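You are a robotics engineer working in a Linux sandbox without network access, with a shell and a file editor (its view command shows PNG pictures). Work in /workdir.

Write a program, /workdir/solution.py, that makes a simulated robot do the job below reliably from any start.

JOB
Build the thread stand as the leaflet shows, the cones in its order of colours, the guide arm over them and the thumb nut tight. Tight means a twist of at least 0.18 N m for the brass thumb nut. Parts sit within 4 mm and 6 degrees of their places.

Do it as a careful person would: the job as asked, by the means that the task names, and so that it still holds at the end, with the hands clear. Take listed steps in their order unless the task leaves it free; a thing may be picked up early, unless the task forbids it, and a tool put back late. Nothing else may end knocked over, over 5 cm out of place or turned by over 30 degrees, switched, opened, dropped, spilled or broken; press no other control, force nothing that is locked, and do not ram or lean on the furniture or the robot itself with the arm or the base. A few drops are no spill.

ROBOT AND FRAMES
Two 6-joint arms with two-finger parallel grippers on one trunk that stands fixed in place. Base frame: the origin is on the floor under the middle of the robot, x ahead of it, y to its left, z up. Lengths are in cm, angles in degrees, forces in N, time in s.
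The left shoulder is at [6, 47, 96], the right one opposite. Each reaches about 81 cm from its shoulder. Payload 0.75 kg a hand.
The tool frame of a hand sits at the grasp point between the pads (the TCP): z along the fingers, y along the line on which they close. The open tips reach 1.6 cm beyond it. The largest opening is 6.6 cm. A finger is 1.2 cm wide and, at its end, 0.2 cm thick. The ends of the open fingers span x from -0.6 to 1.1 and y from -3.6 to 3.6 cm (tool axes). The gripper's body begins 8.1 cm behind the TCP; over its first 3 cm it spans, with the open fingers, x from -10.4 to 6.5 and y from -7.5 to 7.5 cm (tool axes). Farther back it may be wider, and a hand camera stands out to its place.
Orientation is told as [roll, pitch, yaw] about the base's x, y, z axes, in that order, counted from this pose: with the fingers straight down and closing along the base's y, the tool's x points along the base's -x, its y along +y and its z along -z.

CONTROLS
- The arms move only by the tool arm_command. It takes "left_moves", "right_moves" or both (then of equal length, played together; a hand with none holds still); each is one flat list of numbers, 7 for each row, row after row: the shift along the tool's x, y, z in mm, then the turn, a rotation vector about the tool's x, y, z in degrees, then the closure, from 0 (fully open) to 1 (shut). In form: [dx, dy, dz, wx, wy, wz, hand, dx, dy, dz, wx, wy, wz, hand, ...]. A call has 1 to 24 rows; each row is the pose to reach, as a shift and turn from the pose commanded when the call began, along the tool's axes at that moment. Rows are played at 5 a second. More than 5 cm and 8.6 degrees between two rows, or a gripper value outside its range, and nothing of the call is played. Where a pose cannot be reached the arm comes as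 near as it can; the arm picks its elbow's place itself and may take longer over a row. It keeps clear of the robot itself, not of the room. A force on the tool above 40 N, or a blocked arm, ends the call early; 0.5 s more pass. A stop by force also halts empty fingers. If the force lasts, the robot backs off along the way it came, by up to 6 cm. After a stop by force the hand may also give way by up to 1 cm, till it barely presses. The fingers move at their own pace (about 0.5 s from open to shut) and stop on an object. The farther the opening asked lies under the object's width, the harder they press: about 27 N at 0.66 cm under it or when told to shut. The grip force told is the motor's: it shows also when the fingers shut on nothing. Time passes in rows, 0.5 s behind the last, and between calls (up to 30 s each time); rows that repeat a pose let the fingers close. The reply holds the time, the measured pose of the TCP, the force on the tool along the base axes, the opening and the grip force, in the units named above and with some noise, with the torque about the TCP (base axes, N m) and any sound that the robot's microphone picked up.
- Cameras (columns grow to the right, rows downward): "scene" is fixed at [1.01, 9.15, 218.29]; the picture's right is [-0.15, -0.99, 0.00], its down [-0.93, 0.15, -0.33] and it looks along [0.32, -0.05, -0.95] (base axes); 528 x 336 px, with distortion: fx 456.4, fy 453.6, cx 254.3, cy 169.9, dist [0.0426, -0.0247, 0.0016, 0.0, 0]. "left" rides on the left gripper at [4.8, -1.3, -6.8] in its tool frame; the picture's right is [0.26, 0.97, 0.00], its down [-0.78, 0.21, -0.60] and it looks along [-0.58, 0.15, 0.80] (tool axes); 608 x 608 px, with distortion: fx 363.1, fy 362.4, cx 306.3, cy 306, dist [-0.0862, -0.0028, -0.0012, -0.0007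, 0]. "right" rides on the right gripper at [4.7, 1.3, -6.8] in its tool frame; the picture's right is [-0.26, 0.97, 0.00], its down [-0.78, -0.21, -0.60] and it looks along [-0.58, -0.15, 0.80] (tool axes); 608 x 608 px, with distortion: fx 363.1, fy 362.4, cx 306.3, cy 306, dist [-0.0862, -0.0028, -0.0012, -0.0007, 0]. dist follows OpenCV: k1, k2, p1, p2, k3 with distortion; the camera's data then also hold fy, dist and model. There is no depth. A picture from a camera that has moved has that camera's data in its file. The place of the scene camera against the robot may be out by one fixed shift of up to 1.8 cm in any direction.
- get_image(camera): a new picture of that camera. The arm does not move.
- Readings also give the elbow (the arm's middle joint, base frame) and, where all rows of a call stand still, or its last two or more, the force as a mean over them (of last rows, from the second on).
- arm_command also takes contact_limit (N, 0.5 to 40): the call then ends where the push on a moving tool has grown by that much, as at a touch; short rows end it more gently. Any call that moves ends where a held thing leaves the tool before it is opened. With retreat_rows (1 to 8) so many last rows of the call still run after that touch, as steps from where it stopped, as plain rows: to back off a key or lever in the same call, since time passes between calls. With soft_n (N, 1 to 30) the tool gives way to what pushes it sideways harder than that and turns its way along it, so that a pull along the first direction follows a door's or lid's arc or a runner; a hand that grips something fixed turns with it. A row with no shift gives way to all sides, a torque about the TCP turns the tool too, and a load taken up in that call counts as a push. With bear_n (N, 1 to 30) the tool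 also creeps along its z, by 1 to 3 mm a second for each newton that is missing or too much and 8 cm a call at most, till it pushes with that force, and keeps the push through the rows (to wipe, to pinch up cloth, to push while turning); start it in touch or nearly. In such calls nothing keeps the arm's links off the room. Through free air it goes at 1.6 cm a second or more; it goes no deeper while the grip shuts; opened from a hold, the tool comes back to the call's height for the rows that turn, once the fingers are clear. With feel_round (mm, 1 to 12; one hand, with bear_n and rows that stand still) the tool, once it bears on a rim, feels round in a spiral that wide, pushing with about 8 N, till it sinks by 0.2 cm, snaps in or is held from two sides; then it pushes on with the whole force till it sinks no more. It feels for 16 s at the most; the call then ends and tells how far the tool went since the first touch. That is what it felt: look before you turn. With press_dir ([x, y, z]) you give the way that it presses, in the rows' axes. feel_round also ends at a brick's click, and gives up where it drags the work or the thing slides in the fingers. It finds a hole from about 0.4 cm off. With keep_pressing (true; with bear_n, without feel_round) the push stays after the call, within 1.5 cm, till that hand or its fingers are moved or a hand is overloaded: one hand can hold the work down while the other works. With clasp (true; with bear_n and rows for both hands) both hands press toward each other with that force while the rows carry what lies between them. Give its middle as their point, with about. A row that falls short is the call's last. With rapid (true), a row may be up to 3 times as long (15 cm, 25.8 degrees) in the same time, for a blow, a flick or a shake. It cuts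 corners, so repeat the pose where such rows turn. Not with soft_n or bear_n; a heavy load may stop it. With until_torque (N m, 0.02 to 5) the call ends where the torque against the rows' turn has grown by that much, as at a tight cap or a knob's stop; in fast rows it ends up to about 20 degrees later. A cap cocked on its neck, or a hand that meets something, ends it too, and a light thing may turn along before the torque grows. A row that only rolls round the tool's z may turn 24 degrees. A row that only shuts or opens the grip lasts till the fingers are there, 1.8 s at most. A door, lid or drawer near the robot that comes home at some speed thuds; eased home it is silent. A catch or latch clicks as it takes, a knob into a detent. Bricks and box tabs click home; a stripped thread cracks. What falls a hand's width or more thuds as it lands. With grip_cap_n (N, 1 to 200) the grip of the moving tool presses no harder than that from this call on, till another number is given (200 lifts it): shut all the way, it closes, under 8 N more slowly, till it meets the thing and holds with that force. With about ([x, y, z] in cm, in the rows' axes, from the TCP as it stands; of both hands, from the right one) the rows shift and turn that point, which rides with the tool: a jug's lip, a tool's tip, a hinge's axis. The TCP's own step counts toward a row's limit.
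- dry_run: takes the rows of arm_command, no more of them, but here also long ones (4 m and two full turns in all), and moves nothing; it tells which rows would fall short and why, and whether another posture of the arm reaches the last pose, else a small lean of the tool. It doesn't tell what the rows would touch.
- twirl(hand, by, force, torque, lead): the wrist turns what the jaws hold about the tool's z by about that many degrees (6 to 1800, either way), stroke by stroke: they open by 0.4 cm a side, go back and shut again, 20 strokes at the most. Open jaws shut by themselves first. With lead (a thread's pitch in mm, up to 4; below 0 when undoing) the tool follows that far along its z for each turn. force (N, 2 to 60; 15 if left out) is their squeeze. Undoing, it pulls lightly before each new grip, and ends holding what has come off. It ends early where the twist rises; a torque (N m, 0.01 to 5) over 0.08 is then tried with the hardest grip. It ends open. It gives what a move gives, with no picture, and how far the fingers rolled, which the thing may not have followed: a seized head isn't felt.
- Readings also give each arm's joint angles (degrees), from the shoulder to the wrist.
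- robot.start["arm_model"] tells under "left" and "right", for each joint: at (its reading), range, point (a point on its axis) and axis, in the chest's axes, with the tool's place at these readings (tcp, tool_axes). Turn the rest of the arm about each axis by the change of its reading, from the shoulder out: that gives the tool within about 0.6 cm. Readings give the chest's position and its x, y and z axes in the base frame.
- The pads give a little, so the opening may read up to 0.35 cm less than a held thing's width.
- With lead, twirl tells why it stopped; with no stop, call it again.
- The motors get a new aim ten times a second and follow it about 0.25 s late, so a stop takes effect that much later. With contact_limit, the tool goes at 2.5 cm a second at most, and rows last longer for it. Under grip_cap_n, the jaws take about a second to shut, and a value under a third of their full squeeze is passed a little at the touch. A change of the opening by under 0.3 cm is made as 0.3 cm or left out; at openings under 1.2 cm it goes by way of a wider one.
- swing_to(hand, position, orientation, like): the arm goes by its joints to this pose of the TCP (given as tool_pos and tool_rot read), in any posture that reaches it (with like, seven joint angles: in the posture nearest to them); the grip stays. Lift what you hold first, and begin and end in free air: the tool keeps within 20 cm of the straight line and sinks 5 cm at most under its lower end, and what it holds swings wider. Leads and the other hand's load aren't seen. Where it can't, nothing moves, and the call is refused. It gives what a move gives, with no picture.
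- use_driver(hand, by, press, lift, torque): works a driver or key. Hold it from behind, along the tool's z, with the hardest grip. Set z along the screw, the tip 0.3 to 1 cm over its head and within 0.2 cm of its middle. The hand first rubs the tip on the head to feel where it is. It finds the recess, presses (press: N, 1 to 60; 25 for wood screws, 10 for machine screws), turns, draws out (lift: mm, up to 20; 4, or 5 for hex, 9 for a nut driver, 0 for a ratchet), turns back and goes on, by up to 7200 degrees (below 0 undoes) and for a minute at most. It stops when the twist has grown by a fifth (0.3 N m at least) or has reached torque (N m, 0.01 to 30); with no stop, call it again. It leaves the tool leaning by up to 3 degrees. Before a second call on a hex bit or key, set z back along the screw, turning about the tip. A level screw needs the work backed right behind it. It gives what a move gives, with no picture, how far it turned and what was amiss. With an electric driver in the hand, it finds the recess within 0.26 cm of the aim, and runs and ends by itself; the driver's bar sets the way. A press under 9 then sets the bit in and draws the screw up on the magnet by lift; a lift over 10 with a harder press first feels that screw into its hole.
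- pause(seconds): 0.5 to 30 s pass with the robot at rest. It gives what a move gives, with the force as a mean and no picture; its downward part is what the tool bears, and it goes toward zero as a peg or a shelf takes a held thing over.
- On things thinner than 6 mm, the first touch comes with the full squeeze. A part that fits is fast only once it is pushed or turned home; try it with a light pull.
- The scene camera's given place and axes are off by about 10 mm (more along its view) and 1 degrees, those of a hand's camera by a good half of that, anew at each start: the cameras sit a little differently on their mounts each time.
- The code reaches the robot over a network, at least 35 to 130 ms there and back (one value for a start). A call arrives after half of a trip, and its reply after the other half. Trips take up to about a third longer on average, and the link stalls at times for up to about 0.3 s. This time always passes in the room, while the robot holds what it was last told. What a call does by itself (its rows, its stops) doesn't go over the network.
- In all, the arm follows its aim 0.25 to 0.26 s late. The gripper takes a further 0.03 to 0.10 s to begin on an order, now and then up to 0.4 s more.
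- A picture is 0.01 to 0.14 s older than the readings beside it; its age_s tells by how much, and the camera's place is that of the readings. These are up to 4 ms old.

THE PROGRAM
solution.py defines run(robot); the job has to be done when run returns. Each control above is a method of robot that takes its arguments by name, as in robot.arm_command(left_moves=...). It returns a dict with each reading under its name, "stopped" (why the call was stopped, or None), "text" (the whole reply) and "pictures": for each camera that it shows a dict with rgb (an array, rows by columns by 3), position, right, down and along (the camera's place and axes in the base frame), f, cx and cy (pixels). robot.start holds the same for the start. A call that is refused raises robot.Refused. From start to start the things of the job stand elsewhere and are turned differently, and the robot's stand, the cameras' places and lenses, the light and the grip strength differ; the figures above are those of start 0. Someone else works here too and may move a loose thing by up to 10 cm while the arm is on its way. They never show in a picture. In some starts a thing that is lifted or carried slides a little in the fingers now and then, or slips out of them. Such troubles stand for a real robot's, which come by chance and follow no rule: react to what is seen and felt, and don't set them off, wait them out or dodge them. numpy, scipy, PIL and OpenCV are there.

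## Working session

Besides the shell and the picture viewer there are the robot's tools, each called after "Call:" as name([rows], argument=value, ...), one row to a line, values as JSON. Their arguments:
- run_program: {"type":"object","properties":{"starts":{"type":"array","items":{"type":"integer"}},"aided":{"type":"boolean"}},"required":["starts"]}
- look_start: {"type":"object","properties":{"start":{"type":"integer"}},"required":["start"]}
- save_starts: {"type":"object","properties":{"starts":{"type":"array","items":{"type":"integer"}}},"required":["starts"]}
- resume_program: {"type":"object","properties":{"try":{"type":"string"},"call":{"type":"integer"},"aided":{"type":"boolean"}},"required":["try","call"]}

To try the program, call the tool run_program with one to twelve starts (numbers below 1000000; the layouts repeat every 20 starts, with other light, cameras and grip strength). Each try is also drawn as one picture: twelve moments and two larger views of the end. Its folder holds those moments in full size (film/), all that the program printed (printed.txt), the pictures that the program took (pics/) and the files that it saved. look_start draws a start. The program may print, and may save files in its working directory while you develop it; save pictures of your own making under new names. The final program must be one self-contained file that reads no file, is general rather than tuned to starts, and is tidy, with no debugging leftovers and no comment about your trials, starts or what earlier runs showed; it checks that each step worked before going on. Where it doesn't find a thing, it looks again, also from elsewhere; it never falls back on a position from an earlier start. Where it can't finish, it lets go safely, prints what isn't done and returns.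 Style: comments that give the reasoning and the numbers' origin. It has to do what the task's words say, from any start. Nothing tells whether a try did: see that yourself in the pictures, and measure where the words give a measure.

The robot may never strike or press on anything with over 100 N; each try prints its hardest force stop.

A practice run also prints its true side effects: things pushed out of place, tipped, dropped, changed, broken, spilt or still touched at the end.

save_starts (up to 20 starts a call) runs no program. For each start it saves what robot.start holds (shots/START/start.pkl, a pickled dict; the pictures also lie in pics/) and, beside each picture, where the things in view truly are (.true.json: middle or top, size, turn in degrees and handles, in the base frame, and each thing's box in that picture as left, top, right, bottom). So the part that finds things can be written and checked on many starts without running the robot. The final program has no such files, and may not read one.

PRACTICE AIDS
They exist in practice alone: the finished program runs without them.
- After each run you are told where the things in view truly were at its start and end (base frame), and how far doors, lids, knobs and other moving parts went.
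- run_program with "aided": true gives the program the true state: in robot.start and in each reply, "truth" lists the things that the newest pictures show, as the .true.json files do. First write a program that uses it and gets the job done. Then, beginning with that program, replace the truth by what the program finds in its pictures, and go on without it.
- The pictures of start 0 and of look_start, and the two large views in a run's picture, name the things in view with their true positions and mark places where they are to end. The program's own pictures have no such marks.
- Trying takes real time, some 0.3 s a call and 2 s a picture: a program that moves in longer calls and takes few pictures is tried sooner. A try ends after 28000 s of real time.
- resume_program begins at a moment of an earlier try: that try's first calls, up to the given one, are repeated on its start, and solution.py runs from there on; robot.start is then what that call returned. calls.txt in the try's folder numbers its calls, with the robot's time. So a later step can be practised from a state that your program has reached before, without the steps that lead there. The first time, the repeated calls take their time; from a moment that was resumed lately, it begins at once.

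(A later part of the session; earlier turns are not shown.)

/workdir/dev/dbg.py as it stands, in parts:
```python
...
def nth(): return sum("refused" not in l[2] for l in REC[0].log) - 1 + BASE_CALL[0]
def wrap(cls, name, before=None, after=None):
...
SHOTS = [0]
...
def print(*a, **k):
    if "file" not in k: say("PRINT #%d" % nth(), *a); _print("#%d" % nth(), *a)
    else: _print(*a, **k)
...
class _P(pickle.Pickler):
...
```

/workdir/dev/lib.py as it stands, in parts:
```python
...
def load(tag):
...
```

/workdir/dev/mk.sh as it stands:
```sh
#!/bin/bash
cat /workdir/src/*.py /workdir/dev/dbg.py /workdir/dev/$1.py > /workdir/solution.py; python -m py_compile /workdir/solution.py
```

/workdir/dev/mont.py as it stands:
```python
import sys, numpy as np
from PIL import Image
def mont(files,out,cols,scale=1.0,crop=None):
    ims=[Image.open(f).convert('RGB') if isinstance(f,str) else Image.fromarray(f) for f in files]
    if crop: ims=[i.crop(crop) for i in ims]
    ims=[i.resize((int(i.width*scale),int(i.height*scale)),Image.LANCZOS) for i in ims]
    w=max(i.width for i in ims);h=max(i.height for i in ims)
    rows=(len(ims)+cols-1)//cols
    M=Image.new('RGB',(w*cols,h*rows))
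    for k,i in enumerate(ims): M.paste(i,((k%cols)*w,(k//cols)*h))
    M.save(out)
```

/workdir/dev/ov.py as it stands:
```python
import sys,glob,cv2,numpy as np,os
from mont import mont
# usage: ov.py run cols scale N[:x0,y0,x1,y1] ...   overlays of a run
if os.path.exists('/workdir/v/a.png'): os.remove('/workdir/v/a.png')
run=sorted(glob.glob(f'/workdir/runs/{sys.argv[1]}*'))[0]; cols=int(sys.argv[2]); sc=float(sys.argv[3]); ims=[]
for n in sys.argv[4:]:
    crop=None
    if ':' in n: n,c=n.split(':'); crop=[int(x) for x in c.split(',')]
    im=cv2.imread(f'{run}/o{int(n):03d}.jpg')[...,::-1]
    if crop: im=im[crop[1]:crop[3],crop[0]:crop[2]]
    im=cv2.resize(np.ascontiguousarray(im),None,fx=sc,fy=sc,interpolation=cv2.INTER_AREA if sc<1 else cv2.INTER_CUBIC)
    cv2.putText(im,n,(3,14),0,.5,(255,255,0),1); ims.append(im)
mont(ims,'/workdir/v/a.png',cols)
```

```bash
cd /workdir; awk '/TAKE #428/{p=1} /TAKE #435/{p=0} p' runs/016_start41/dbg.txt | cut -c1-180; awk '/TAKE #493/{p=1} /#560/{p=0} p' runs/016_start41/dbg.txt | cut -c1-170 | head -70
```

```text
TAKE #428 cone11 [62.69 27.73 -0.01] left tilt 28 heading -19 grip [0.  0.  7.4] cost 0.4 cpu 186
STOPPED stopped (left hand): the force on the tool passed its limit at 46 N (the readings are from after the stop); the commanded pose is now the measured one
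TROUBLE in swing 429 Trouble the left arm was stopped: stopped (left hand): the force on the tool passed its limit at 46 N (the readings are from after the stop); the commanded pos
PRINT #429 the left arm was stopped: stopped (left hand): the force on the tool passed its limit at 46 N (the readings are from after the stop); the commanded pose is now the measu
   #429 open l 5.9 t524 F[-7.8, 5.2, -1.9] M[0.25, 0.08, 0.05] w5.91 g0
   #429 open r 6.6 t524 F[-1.5, 0.3, 0.7] M[-0.17, -0.05, -0.06] w6.60 g0
   #430 swing r [  20.   12.  128.   88.   41. -122.] miss [ 0.04  0.07 -0.36 -0.22  0.03  0.35]
   #430 open r 6.6 t528 F[4.8, 1.4, -3.2] M[0.16, 0.06, 0.08] w6.60 g0
TAKE #430 cone11 [62.69 27.73 -0.01] left tilt 28 heading -19 grip [0.  0.  7.4] cost 0.4 cpu 189
   #431 swing l [32. 43. 46.  2. 61.  2.] miss [-0.    0.62 -1.05  0.31  0.73 -0.35]
   #432 swing l [19. 36. 75.  1. 41.  2.] miss [ 0.11  0.44 -0.56  0.01  0.6  -0.17]
   #432 open l 5.9 t531 F[12.8, -4.7, -1.5] M[0.07, 0.21, -0.04] w5.91 g0
MOVED cone11 [62.7  27.73 -0.01] [61.05 22.81 -0.  ]
    o198 l 
TROUBLE in take 433 Trouble the cone isn't where it was
PRINT #433 the cone isn't where it was
   #433 open l 5.9 t531 F[12.8, -4.7, -1.5] M[0.07, 0.21, -0.04] w5.91 g0
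   #433 open r 6.6 t531 F[6.3, 2.7, -3.5] M[-0.16, -0.04, -0.04] w6.60 g0
   #433 open r 6.6 t531 F[6.3, 2.7, -3.5] M[-0.16, -0.04, -0.04] w6.60 g0
TAKE #433 cone11 [61.05 22.81 -0.  ] left tilt 28 heading -24 grip [0.  0.  7.4] cost 0.4 cpu 193
   #434 swing l [24. 36. 74.  1. 42.  2.] miss [ 0.02 -0.22 -0.58 -0.21  0.03  0.16]
   #434 open l 5.9 t535 F[-2.8, 1.5, -4.2] M[-0.1, -0.19, 0.01] w5.91 g0
MOVED cone11 [61.12 22.91 -0.  ] [60.45 20.73  0.  ]
    o199 l 
TROUBLE in take 435 Trouble the cone isn't where it was
PRINT #435 the cone isn't where it was
   #435 open l 5.9 t535 F[-2.8, 1.5, -4.2] M[-0.1, -0.19, 0.01] w5.91 g0
   #435 open r 6.6 t535 F[5.0, 1.9, -3.1] M[-0.09, -0.03, -0.04] w6.60 g0
   #435 open r 6.6 t535 F[5.0, 1.9, -3.1] M[-0.09, -0.03, -0.04] w6.60 g0
TAKE #493 mast17 [ 50.53 -39.27   0.58] right tilt 28 heading -3 grip [ 0.   0.  17.6] cost 0.5 cpu 221
   #494 swing r [ 19.  20.  75.  18.  72. -31.] miss [ 0.    0.26 -0.68  0.15  0.24 -0.44]
   #495 swing r [ 11.   1. 103.  -6.  50.  24.] miss [ 0.02  0.14 -0.38  0.28  0.11 -0.58]
   #496 open r 2.7 t616 F[7.4, 0.5, 0.8] M[0.0, 0.1, 0.0] w2.70 g0
    o228 r 
   #498 line r z24.9 miss [-0.03  0.02 -0.09] [ 0.08 -0.22 -0.11] t618 F[1.4, 1.3, 4.7] M[-0.04, 0.19, -0.02] w2.70 g0
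    o229 r 
   #500 line r z19.2 miss [-0.04 -0.04 -0.09] [-0.02 -0.07 -0.01] t620 F[0.8, 0.2, 3.7] M[-0.03, 0.21, -0.03] w2.70 g0
    o230 r 
   #502 open r 0.0 t622 F[1.5, 0.3, 6.1] M[-0.02, 0.28, -0.02] w1.11 g33
   #503 line r z24.3 miss [0.24 0.11 0.27] [ 0.08 -0.47  0.26] t624 F[-0.7, 0.3, -6.7] M[-0.01, -0.18, 0.02] w1.11 g34
    o231 r +mast17 0.61/0.00/7/3.4
   held [0.47 0.06 0.84] pitch 27.3 roll -0.0 sd [0.17 0.05 0.09]
PUT #504 [50.78 -4.74  1.02] heading 0 cost 0.7 watcher True
   #505 swing r [ 48.  43.  40. -17.  79.  52.] miss [ 0.01 -0.01  0.41 -0.04 -0.16  0.2 ]
    o232 r +mast17 0.70/0.00/7/2.0
    o233 l -mast17 0.65/0.00/2/5.2
   held [0.42 0.05 0.83] pitch 24.7 roll 0.5 sd [0.15 0.05 0.07]
   #508 line r z24.2 miss [-0.1  -0.37 -0.09] [-0.48  0.22 -0.02] t629 F[-5.8, -6.8, -2.1] M[-0.04, -0.01, -0.01] w1.11 g33
   #509 line r z24.2 miss [ 0.01 -0.08 -0.04] [-0.14 -0.09 -0.02] t630 F[12.0, 13.5, 1.5] M[0.11, -0.09, 0.0] w1.11 g33
   #510 line r z24.2 miss [-0.02  0.07 -0.09] [ 0.07 -0.02  0.06] t631 F[0.2, -0.8, -3.3] M[0.17, -0.09, 0.07] w1.11 g33
    o234 r +mast17 0.69/0.00/4/1.2
    o235 l -mast17 0.29/0.00/2/3.3
   held [0.4  0.05 0.83] pitch 24.0 roll 0.7 sd [0.12 0.04 0.06]
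   offset [ 0.23 -0.1   5.69] lean 0.7 yaw -0.0 entry 5.20 height 1.00
   #513 line r z24.2 miss [0.24 0.12 0.24] [ 0.3  -0.36 -0.02] t634 F[-12.6, -13.3, -4.6] M[0.11, -0.18, 0.01] w1.11 g33
   #514 line r z24.2 miss [-0.02 -0.09  0.05] [-0.14 -0.08 -0.1 ] t635 F[5.5, 6.3, -1.9] M[-0.14, 0.1, -0.08] w1.11 g33
   #515 line r z24.2 miss [0.04 0.01 0.11] [ 0.07 -0.09 -0.13] t636 F[13.5, 13.4, 2.1] M[0.03, 0.05, 0.0] w1.11 g33
    o236 r +mast17 0.70/0.00/3/0.7
    o237 l -mast17 0.29/0.00/2/2.9
   held [0.4  0.05 0.82] pitch 23.6 roll 0.8 sd [0.12 0.04 0.06]
   offset [ 0.07 -0.03  5.5 ] lean 0.3 yaw 0.1 entry 5.20 height 1.00
   #518 line r z22.8 miss [-0.29 -0.2  -0.98] [-0.52  0.79 -0.32] t638 F[11.2, 12.4, 7.2] M[-0.29, 0.29, -0.04] w1.11 g33
    o238 r +mast17 0.70/0.00/6/1.1
    o239 l -mast17 0.29/0.00/2/1.8
   held [0.39 0.05 0.82] pitch 23.7 roll 1.2 sd [0.15 0.05 0.07]
   offset [0.24 0.03 5.22] lean 0.7 yaw -0.0 entry 5.20 height 1.00
   #521 line r z24.5 miss [0.06 0.2  0.37] [ 0.11 -0.15  0.17] t641 F[-12.0, -12.5, -5.2] M[0.05, -0.17, 0.01] w1.11 g33
   #522 line r z24.2 miss [-0.02  0.04 -0.01] [-0.06  0.02 -0.24] t642 F[-4.4, -4.2, -1.3] M[-0.08, 0.04, -0.05] w1.11 g33
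    o240 r +mast17 0.70/0.00/4/0.3
    o241 l -mast17 0.31/0.00/1/2.1
   held [0.39 0.05 0.82] pitch 23.6 roll 1.2 sd [0.08 0.04 0.04]
   offset [-0.01 -0.04  5.6 ] lean 0.0 yaw 0.1 entry 5.20 height 1.00
   #525 line r z22.8 miss [-0.39 -0.14 -0.96] [-0.65  0.99 -0.41] t645 F[11.2, 12.9, 7.2] M[-0.29, 0.31, 0.02] w1.11 g33
    o242 r +mast17 0.70/0.00/6/1.1
    o243 l -mast17 0.30/0.00/2/1.4
   held [0.37 0.04 0.83] pitch 24.5 roll 1.5 sd [0.14 0.05 0.07]
   offset [0.08 0.04 5.22] lean 0.3 yaw 0.3 entry 5.20 height 1.00
   #528 line r z24.5 miss [0.2  0.19 0.27] [ 0.23 -0.26 -0.1 ] t647 F[-11.6, -13.2, -5.4] M[0.1, -0.17, 0.01] w1.11 g33
   #529 line r z24.2 miss [0.1  0.12 0.25] [ 0.23 -0.11  0.06] t648 F[-10.8, -12.8, -5.4] M[0.13, -0.14, 0.04] w1.11 g33
   #530 line r z24.2 miss [0.11 0.04 0.11] [ 0.18 -0.22 -0.11] t650 F[-11.7, -13.5, -5.2] M[0.1, -0.17, 0.0] w1.11 g33
   #531 line r z24.2 miss [ 0.04 -0.03  0.16] [ 0.12 -0.14 -0.25] t651 F[13.4, 13.4, 2.2] M[-0.13, 0.11, -0.03] w1.11 g33
    o244 r +mast17 0.70/0.00/4/0.5
    o245 l -mast17 0.33/0.00/2/1.4
   held [0.37 0.04 0.84] pitch 24.7 roll 1.3 sd [0.12 0.04 0.06]
   offset [-0.02  0.05  5.44] lean 0.4 yaw 0.2 entry 5.20 height 1.00
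   #534 line r z24.2 miss [ 0.11 -0.05  0.17] [-0.02 -0.38 -0.23] t653 F[12.9, 13.1, 2.3] M[-0.16, 0.18, -0.01] w1.11 g33
   #535 line r z24.2 miss [ 0.11 -0.05  0.16] [-0.02 -0.37 -0.23] t654 F[12.3, 12.7, 1.5] M[-0.11, 0.19, -0.08] w1.11 g33
   #536 line r z24.2 miss [ 0.12 -0.05  0.14] [-0.03 -0.36 -0.23] t655 F[11.2, 12.8, 1.4] M[-0.1, 0.13, -0.04] w1.11 g33
    o246 r +mast17 0.71/0.00/3/0.2
    o247 l -mast17 0.32/0.00/2/0.9
   held [0.37 0.04 0.84] pitch 24.7 roll 1.3 sd [0.12 0.04 0.06]
   offset [-0.04  0.04  5.47] lean 0.4 yaw 0.2 entry 5.20 height 1.00
   #539 line r z24.2 miss [ 0.13 -0.09  0.17] [-0.12 -0.34 -0.29] t657 F[9.5, 9.1, 1.0] M[-0.03, 0.04, 0.03] w1.11 g33
   #540 line r z24.2 miss [ 0.09 -0.01  0.13] [-0.   -0.25 -0.25] t658 F[11.1, 11.6, 1.1] M[0.17, -0.01, 0.06] w1.11 g33
   #541 line r z24.2 miss [0.09 0.01 0.11] [ 0.01 -0.24 -0.32] t659 F[11.4, 12.6, 1.2] M[0.12, -0.03, 0.03] w1.11 g32
    o248 r +mast17 0.70/0.00/3/0.2
    o249 l -mast17 0.32/0.00/2/1.1
   held [0.37 0.04 0.84] pitch 24.8 roll 1.2 sd [0.12 0.04 0.06]
   offset [-0.02  0.    5.48] lean 0.3 yaw 0.2 entry 5.20 height 1.00
```

```bash
cd /workdir/dev; python ov.py 016_start41 3 0.75 232 233 235 198 199 197
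```

```text
(no output)
```

View /workdir/v/a.png

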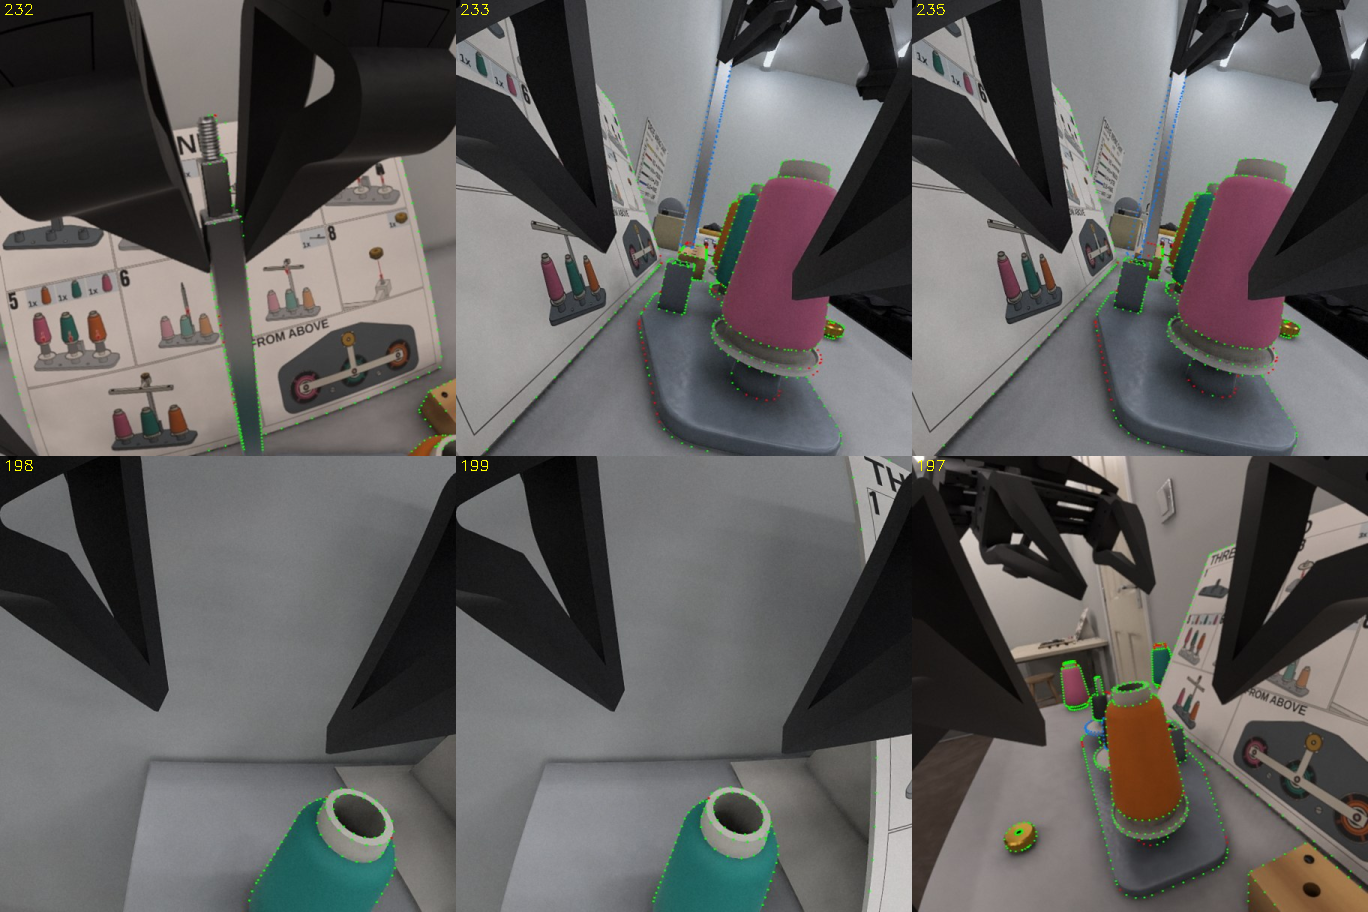

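```bash
cd /workdir/dev; cat > lg.py <<'E'
import sys,pickle,glob,numpy as np
run=glob.glob('/workdir/runs/'+sys.argv[1]+'*')[0]; log=[l for l in pickle.load(open(run+'/log.pkl','rb')) if 'refused' not in l[2]]
a,b=int(sys.argv[2]),int(sys.argv[3]); side=sys.argv[4]; name=sys.argv[5] if len(sys.argv)>5 else None
for k in range(a,b+1):
    n,kw,r=log[k]
    s=''
    if side+'_width' in r: s='t%.1f q%s pos%s F%s w%.2f'%(r['clock'],np.round(np.delete(r[side+'_joint angles'],2)).astype(int),r[side+'_tool_pos'],r[side+'_wrist_force'],r[side+'_width'])
    t=[(np.round(t['centre'],2).tolist(),round(t['yaw'])) for t in r.get('truth',[]) if name and name in t['name']]
    print(k,n,kw.get('hand',kw.get('camera',''.join(k[0] for k in kw if 'moves' in k))),s,t if n=='get_image' else '', r.get('stopped') and 'STOP' or '')
E
python lg.py 016_start41 424 436 left cone | cut -c1-260; python - <<'E'
import pickle
log=pickle.load(open('/workdir/runs/016_start41/log.pkl','rb'))
print(log[429][2]['text']); print([t for t in log[506][2]['truth'] if 'mast' in t['name']])
E
```

```text
424 arm_command l t514.5 q[57 60 41  3 36  1] pos[44.8, -13.6, 85.72] F[2.8, -2.6, 2.9] w5.91  
425 arm_command l t516.9 q[57 58 27  2 52  1] pos[44.73, -13.82, 95.21] F[-9.2, 14.7, -2.0] w5.91  
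426 get_image left  [([44.5, -5.0, 78.0], 148), ([41.7, 26.7, 79.0], -18), ([44.5, 4.4, 78.0], -163), ([62.7, 27.4, 79.0], 112), ([44.6, -14.5, 78.0], -74), ([44.6, -14.4, 82.5], -138)] 
427 get_image right  [([44.5, -5.0, 78.0], 148), ([41.7, 26.7, 79.0], -18), ([44.5, 4.4, 78.0], -163), ([62.7, 27.4, 79.0], 112), ([44.6, -14.5, 78.0], -74), ([44.6, -14.4, 82.5], -138)] 
428 swing_to right t522.8 q[57 58 26  2 52  1] pos[44.75, -13.84, 95.24] F[-7.0, 11.1, -0.7] w5.91  
429 swing_to left t524.3 q[46 51 33  2 63  2] pos[52.73, -1.9, 95.9] F[-7.8, 5.2, -1.9] w5.91  STOP
430 swing_to right t528.2 q[46 51 33  2 63  2] pos[52.74, -2.2, 96.47] F[-4.1, 3.2, -0.4] w5.91  
431 swing_to left t529.3 q[32 43 45  2 62  2] pos[60.63, 11.79, 97.52] F[16.7, -10.0, 3.0] w5.91  
432 swing_to left t530.6 q[19 36 74  1 42  2] pos[62.57, 27.49, 88.47] F[12.8, -4.7, -1.5] w5.91  
433 get_image left  [([44.5, -5.0, 78.0], 148), ([41.7, 26.7, 79.0], -18), ([44.5, 4.4, 78.0], -163), ([61.0, 22.1, 79.0], 115), ([44.6, -14.5, 78.0], -74), ([44.6, -14.4, 82.5], -138)] 
434 swing_to left t535.4 q[24 36 74  1 42  2] pos[61.18, 22.63, 89.25] F[-2.8, 1.5, -4.2] w5.91  
435 get_image left  [([44.5, -5.0, 78.0], 148), ([41.7, 26.7, 79.0], -18), ([44.5, 4.4, 78.0], -163), ([60.4, 20.5, 79.0], 115), ([44.6, -14.5, 78.0], -74), ([44.6, -14.4, 82.5], -138)] 
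436 swing_to left t540.1 q[26 37 73  1 42  2] pos[60.47, 20.59, 89.09] F[-10.1, 4.7, 0.3] w5.91  
clock: 524.3
left_tool_pos: [52.73, -1.9, 95.9]
left_tool_rot: [-3.8, -32.0, -42.4]
left_wrist_force: [-7.8, 5.2, -1.9]
left_torque: [0.25, 0.08, 0.05]
left_width: 5.91
left_grasp_force: 0.1
left_joint angles: [45.7, 51.4, 0.0, 33.4, 2.3, 63.2, 1.7]
left_elbow: [25.01, 27.6, 110.1]
right_tool_pos: [39.77, -20.76, 89.64]
right_tool_rot: [7.2, -53.7, 65.6]
right_wrist_force: [-1.5, 0.3, 0.7]
right_torque: [-0.17, -0.05, -0.06]
right_width: 6.6
right_grasp_force: 0.1
right_joint angles: [19.9, 11.6, 0.0, 128.0, 87.8, 41.3, -121.5]
right_elbow: [17.19, -43.0, 124.19]
chest position: [-0.01, 0.0, 96.01]
chest axes: [[1.0, 0.0002, 0.0001], [-0.0002, 1.0, 0.0], [-0.0001, 0.0, 1.0]]
stops so far: 1, the hardest at 46 N
stopped (left hand): the force on the tool passed its limit at 46 N (the readings are from after the stop); the commanded pose is now the measured one
[{'name': 'square mast', 'centre': [50.5, -5.1, 91.8], 'size': [1.2, 1.2, 22.0], 'yaw': -88.0, 'tilt': 0, 'foot_top_z': [80.9, 102.8]}]
```

```bash
cd /workdir; awk '/PUT #74/{p=1} /PUT #105/{p=0} p' runs/016_start41/dbg.txt | cut -c1-130 | grep -v "^    o[0-9]* [lr] $" | head -50; echo; awk '/TAKE.*mast/{p=1} p' runs/016_start48/dbg.txt | grep -v "line r" | cut -c1-110 | tail -42
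```

```text
PUT #74 [44.81 -4.92  1.01] heading 47 cost 0.0 watcher True
   #75 swing r [46. 52. 40.  4. 89.  3.] miss [ 0.04 -0.44  0.86  0.07 -0.51  0.1 ]
    o32 r +spin14 0.47/0.00/5/2.8
    o33 l +spin14 0.46/0.00/2/2.5
   held [0.14 0.   1.31] pitch 3.2 roll -1.1 sd [0.05 0.04 0.07]
   #78 line r z13.2 miss [-0.03 -0.12  0.09] [-0.13 -0.06 -0.04] t120 F[12.5, 12.8, -0.6] M[-0.12, 0.17, -0.02] w0.66 g33
   #79 line r z13.2 miss [-0.04 -0.14  0.01] [-0.21  0.02 -0.04] t121 F[12.6, 12.7, -1.1] M[-0.09, 0.13, 0.0] w0.66 g33
   #80 line r z13.2 miss [0.22 0.14 0.02] [ 0.16 -0.26 -0.04] t122 F[12.7, 13.0, -0.9] M[-0.12, 0.06, 0.03] w0.66 g33
    o34 r +spin14 0.50/0.00/2/1.0
    o35 l +spin14 0.47/0.00/1/0.7
   held [ 0.13 -0.02  1.35] pitch 3.1 roll -1.5 sd [0.04 0.04 0.06]
   offset [-0.18 -0.13  3.57] lean 0.7 yaw -0.0 entry 3.20 height 1.00
   #83 line r z13.2 miss [ 0.09  0.02 -0.02] [ 0.01 -0.24 -0.13] t124 F[-10.2, -11.4, -1.8] M[0.09, -0.02, -0.02] w0.66 g33
   #84 line r z13.2 miss [ 0.   -0.01  0.05] [-0.    0.   -0.16] t126 F[11.0, 9.0, -1.7] M[-0.11, 0.13, 0.06] w0.66 g33
    o36 r -spin14 0.36/0.00/2/0.8
    o37 l +spin14 0.47/0.00/1/1.6
    o38 r +spin14 0.42/0.00/13/1.7
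    o39 l +spin14 0.46/0.00/3/1.2
   held [ 0.19 -0.05  2.02] pitch 3.4 roll -2.5 sd [0.05 0.04 0.09]
   offset [-0.03 -0.02  2.94] lean 1.0 yaw 0.0 entry 3.20 height 1.00
   #89 line r z12.5 miss [-0.07 -0.11 -0.41] [-0.28  0.07  0.17] t130 F[5.4, 4.4, -2.6] M[0.05, 0.05, -0.02] w0.66 g33
    o40 r +spin14 0.41/0.00/4/0.4
    o41 l +spin14 0.58/0.00/2/2.9
   held [ 0.21 -0.06  1.99] pitch 0.6 roll -2.1 sd [0.06 0.05 0.09]
   offset [0.46 0.28 2.73] lean 3.1 yaw -0.0 entry 3.20 height 1.00
   #92 line r z11.0 miss [-0.3  -0.53 -1.46] [-1.03  0.89 -0.36] t132 F[-8.8, -11.4, 9.3] M[0.04, -0.13, -0.05] w0.66 g33
    o42 r +spin14 0.49/0.00/4/1.4
    o43 l +spin14 0.64/0.00/2/1.1
   held [ 0.24 -0.05  1.88] pitch 0.8 roll -1.4 sd [0.06 0.05 0.09]
   offset [0.36 0.36 2.39] lean 1.2 yaw -0.0 entry 3.20 height 1.00
   #95 line r z10.4 miss [-0.67 -0.8  -1.69] [-1.59  1.6  -0.39] t135 F[8.6, 10.1, 18.7] M[-0.27, 0.05, 0.06] w0.66 g33
    o44 r +spin14 0.48/0.00/4/1.3
    o45 l +spin14 0.65/0.00/2/2.7
   held [ 0.32 -0.05  1.79] pitch 3.3 roll -1.3 sd [0.06 0.05 0.1 ]
   offset [0.45 0.39 2.07] lean 0.3 yaw -0.0 entry 3.20 height 1.00
   #98 line r z9.7 miss [-0.66 -0.79 -2.35] [-1.84  1.62 -0.29] t138 F[9.6, 9.7, 10.3] M[-0.23, 0.14, 0.02] w0.66 g32
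    o46 r +spin14 0.49/0.00/4/1.2
    o47 l +spin14 0.64/0.00/2/2.7
   held [ 0.35 -0.06  1.68] pitch 5.7 roll -1.4 sd [0.06 0.05 0.09]
   offset [0.49 0.43 2.17] lean 0.2 yaw -0.0 entry 3.20 height 1.00
TROUBLE in put 100 Trouble the spindle doesn't go home
PRINT #100 the spindle doesn't go home; trying again
   #101 line r z14.6 miss [-0.02 -0.09  0.09] [ 0.09 -0.06 -0.06] t141 F[0.4, 1.1, -5.0] M[0.16, -0.19, 0.01] w0.66 g33
   #102 line r z17.0 miss [-0.03 -0.01  0.14] [ 0.08 -0.03  0.06] t142 F[-1.3, -0.7, -5.2] M[0.12, -0.18, 0.0] w0.66 g33
    o48 r -spin14 0.36/0.00/2/1.6
    o49 r +spin14 0.49/0.00/13/1.7
   held [ 0.1  -0.02  1.54] pitch 5.6 roll 0.2 sd [0.08 0.05 0.21]
   #105 swing l [ 70.  30. 118.  62. -28. -35.] miss [-0.16  0.03  0.14 -0.58  0.07  0.15]
   #105 open l 6.6 t146 F[-2.1, 6.6, 3.6] M[0.05, 0.21, -0.16] w6.60 g0

    o270 r +mast17 0.68/0.00/6/1.0
    o271 l +mast17 0.56/0.00/1/0.9
   held [-0.1  -0.01  1.21] pitch 36.9 roll -0.3 sd [0.1  0.05 0.08]
   offset [-0.13  0.07  5.02] lean 0.2 yaw 0.2 entry 5.20 height 1.00
    o272 r +mast17 0.67/0.00/4/0.4
    o273 l +mast17 0.57/0.00/1/2.4
   held [-0.1  -0.02  1.2 ] pitch 37.2 roll -0.3 sd [0.09 0.05 0.07]
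   offset [0.27 0.24 6.21] lean 0.4 yaw -1.2 entry 5.20 height 1.00
    o274 r +mast17 0.67/0.00/3/0.6
    o275 l +mast17 0.55/0.00/1/2.1
   held [-0.12 -0.03  1.22] pitch 36.9 roll -0.1 sd [0.08 0.05 0.06]
   offset [-0.03  0.12  5.33] lean 0.0 yaw 0.0 entry 5.20 height 1.00
    o276 r +mast17 0.68/0.00/3/0.7
    o277 l +mast17 0.57/0.00/1/1.0
   held [-0.12 -0.03  1.22] pitch 36.7 roll 0.0 sd [0.08 0.04 0.06]
   offset [-0.02  0.14  5.22] lean 0.1 yaw -0.1 entry 5.20 height 1.00
    o278 r +mast17 0.68/0.00/3/0.7
    o279 l +mast17 0.55/0.00/1/1.2
   held [-0.13 -0.03  1.22] pitch 36.7 roll 0.1 sd [0.08 0.04 0.06]
   offset [0.03 0.14 5.21] lean 0.2 yaw -0.1 entry 5.20 height 1.00
    o280 r +mast17 0.68/0.00/6/1.1
    o281 l +mast17 0.56/0.00/1/1.7
   held [-0.13 -0.03  1.23] pitch 37.0 roll 0.3 sd [0.1  0.05 0.08]
   offset [0.11 0.17 4.81] lean 0.5 yaw -0.3 entry 5.20 height 1.00
    o282 r +mast17 0.63/0.00/6/3.3
    o283 l +mast17 0.54/0.00/1/4.5
   held [-0.19 -0.01  1.08] pitch 39.2 roll -0.9 sd [0.1  0.05 0.08]
   offset [0.19 1.31 4.85] lean 1.7 yaw -0.3 entry 5.20 height 1.00
    o284 r +mast17 0.54/0.00/6/2.9
    o285 l -mast17 0.51/0.00/1/5.0
   held [-0.31 -0.05  0.91] pitch 39.9 roll -1.7 sd [0.14 0.05 0.12]
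   offset [0.09 2.23 4.7 ] lean 3.3 yaw -0.8 entry 5.20 height 1.00
    o286 r +mast17 0.52/0.00/7/1.6
    o287 l +mast17 0.42/0.00/2/1.8
   held [-0.41 -0.05  0.82] pitch 41.5 roll -1.7 sd [0.1  0.05 0.09]
   offset [0.09 2.28 4.38] lean 3.2 yaw -0.9 entry 5.20 height 1.00
TROUBLE in put 660 Trouble the mast doesn't go home
PRINT #660 the mast doesn't go home; trying again
REFUSED arm_command row 1 steps farther than a row can; nothing moved
CRASH Refused('row 1 steps farther than a row can; nothing moved') _answer:53 < call:67 < call:2151 < call:149
PRINT #660 CRASH Refused('row 1 steps farther than a row can; nothing moved') _answer:53 < call:67 < call:2151
END calls 660 pics 287 cpu 306
```

```bash
cd /workdir/dev; python - <<'E'
import pickle
log=[l for l in pickle.load(open('/workdir/runs/016_start41/log.pkl','rb')) if 'refused' not in l[2]]
for k in range(75,104):
    if log[k][0]=='get_image' and log[k][1]['camera']=='left': print(k,[(t['centre'],t['tilt'],t['foot_top_z']) for t in log[k][2]['truth'] if 'spindle' in t['name'] and abs(t['centre'][1]+5)<2])
E
python ov.py 016_start41 4 1.5 32:200,200,420,460 33:200,170,420,430 36:200,200,420,460 37:200,170,420,430 40:200,200,420,460 41:200,170,420,430 44:200,200,420,460 45:200,170,420,430
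```

```text
77 [([44.5, -5.0, 83.9], 0, [79.2, 88.7])]
82 [([44.5, -5.1, 82.6], 3, [77.8, 87.4])]
86 [([44.7, -5.0, 82.6], 4, [77.9, 87.4])]
88 [([44.7, -5.0, 82.7], 4, [77.9, 87.4])]
91 [([44.7, -5.0, 82.4], 5, [77.6, 87.2])]
94 [([44.7, -4.7, 82.0], 3, [77.2, 86.7])]
97 [([44.9, -4.6, 82.0], 2, [77.2, 86.7])]
100 [([45.0, -4.6, 82.0], 1, [77.2, 86.7])]
```

View /workdir/v/a.png

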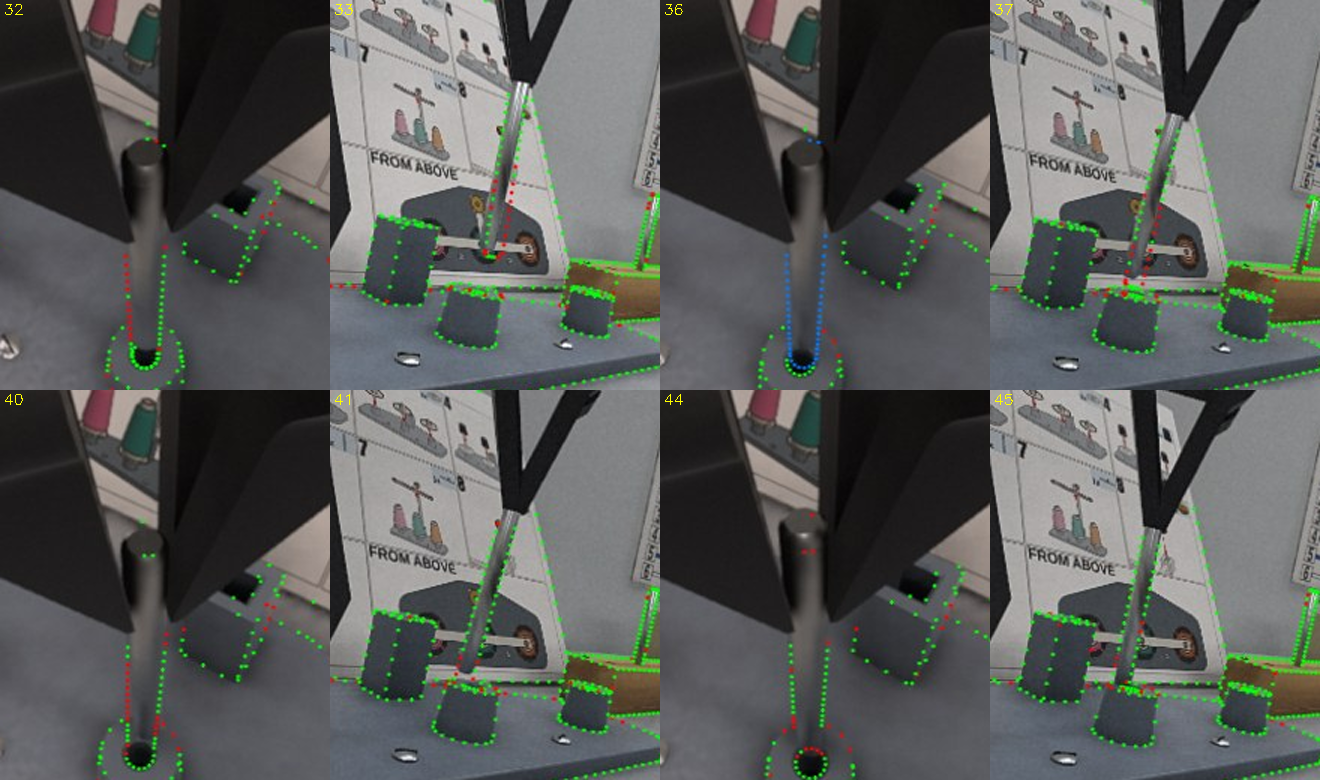

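```bash
cd /workdir/dev; cp -r ../src /tmp/src_old2; cat >> dbg.py <<'E'
os.makedirs("snap", exist_ok=True)
SEAT = [None]
def _snap(job, arm, watcher=None, *a, **k):
    with open("snap/%d.pkl" % nth(), "wb") as f: _P(f).dump((job, arm, watcher, a, k, SEAT[0], SHOTS[0]))
wrap(Hands, "check_load", before=_snap)
wrap(Hands, "put", before=lambda job, seat, *a, **k: SEAT.__setitem__(0, seat))
wrap(Hands, "take", before=lambda job, *a, **k: SEAT.__setitem__(0, None))
E
cat > rerun.py <<'E'
"""Run a solution offline against the logged replies of a try (in a scratch folder)."""
import sys,os,types,pickle,glob,numpy as np
from PIL import Image
run=glob.glob('/workdir/runs/'+sys.argv[1]+'*')[0]; sol=sys.argv[2]
log=pickle.load(open(run+'/log.pkl','rb'))
files=sorted([f for f in glob.glob(run+'/pics/*.png') if not os.path.basename(f).startswith('000')],key=lambda f:int(os.path.basename(f).split('_')[0]))
class Refused(Exception): pass
class Mock:
    Refused=Refused
    def __init__(s): s.start=log[0][2]; s.k=0; s.p=0
    def __getattr__(s,name):
        def call(**kw):
            s.k+=1; n,k,r=log[s.k]
            assert n==name,(s.k,n,name)
            if 'refused' in r: raise Refused(r['refused'])
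            r=dict(r)
            if r.get('pictures'):
                r['pictures']={c:dict(p) for c,p in r['pictures'].items()}
                for p in r['pictures'].values(): p['rgb']=np.array(Image.open(files[s.p]).convert('RGB')); s.p+=1
            return r
        return call
d='/tmp/re_'+os.path.basename(run); os.makedirs(d,exist_ok=True); os.chdir(d)
m=types.ModuleType('solution'); sys.modules['solution']=m; exec(compile(open(sol).read(),sol,'exec'),m.__dict__); m.run(Mock())
E
./mk.sh m0; cp ../solution.py /tmp/sol_old2.py; export OMP_NUM_THREADS=1 OPENBLAS_NUM_THREADS=1
(python rerun.py 016_start41 /tmp/sol_old2.py > /tmp/r41.txt 2>&1 &) ; python rerun.py 016_start44 /tmp/sol_old2.py | tail -3;  python rerun.py 016_start48 /tmp/sol_old2.py | tail -3; cat /tmp/r41.txt | tail -3; python -c "
import pickletools,pickle
print(open('/workdir/runs/016_start41/ck_mast.pkl','rb').read()[:80])"
```

```text
#125 the spindle doesn't go home; trying again
#125 CRASH Refused('row 1 steps farther than a row can; nothing moved') call:15 < call:2151 < call:1497 < play:1119 < follow:1156 < line:1165 < back_off:1916 < carry:1869 < advance:1977 < act:2028 < persist:2016 < install:2030 < build:2098 < run:2130 < main:2215 < run:2222
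#254 no clear way for the left arm
#660 the mast doesn't go home; trying again
#660 CRASH Refused('row 1 steps farther than a row can; nothing moved') call:15 < call:2151 < call:1497 < play:1119 < follow:1156 < line:1165 < back_off:1916 < carry:1869 < advance:1977 < act:2028 < persist:2016 < install:2030 < build:2098 < run:2130 < main:2215 < run:2222
#1070 the mast isn't where it was
#1070 giving up: too many tries have failed
#1077 not done: mast: 0 of 1 in place; guide arm: 0 of 1 in place; thumb nut: 0 of 1 in place; the thumb nut isn't tight
b'\x80\x04\x95\xc9\x00\x00\x00\x00\x00\x00\x00\x8c\x03cls\x94\x8c\x03Job\x94\x86\x94Q)\x81\x94}\x94(\x8c\x05robot\x94h\x05\x85\x94Q\x8c\x06belief\x94h\x00\x8c\x06Belief\x94\x86\x94Q)\x81\x94}\x94(\x8c\x03cov\x94'
```

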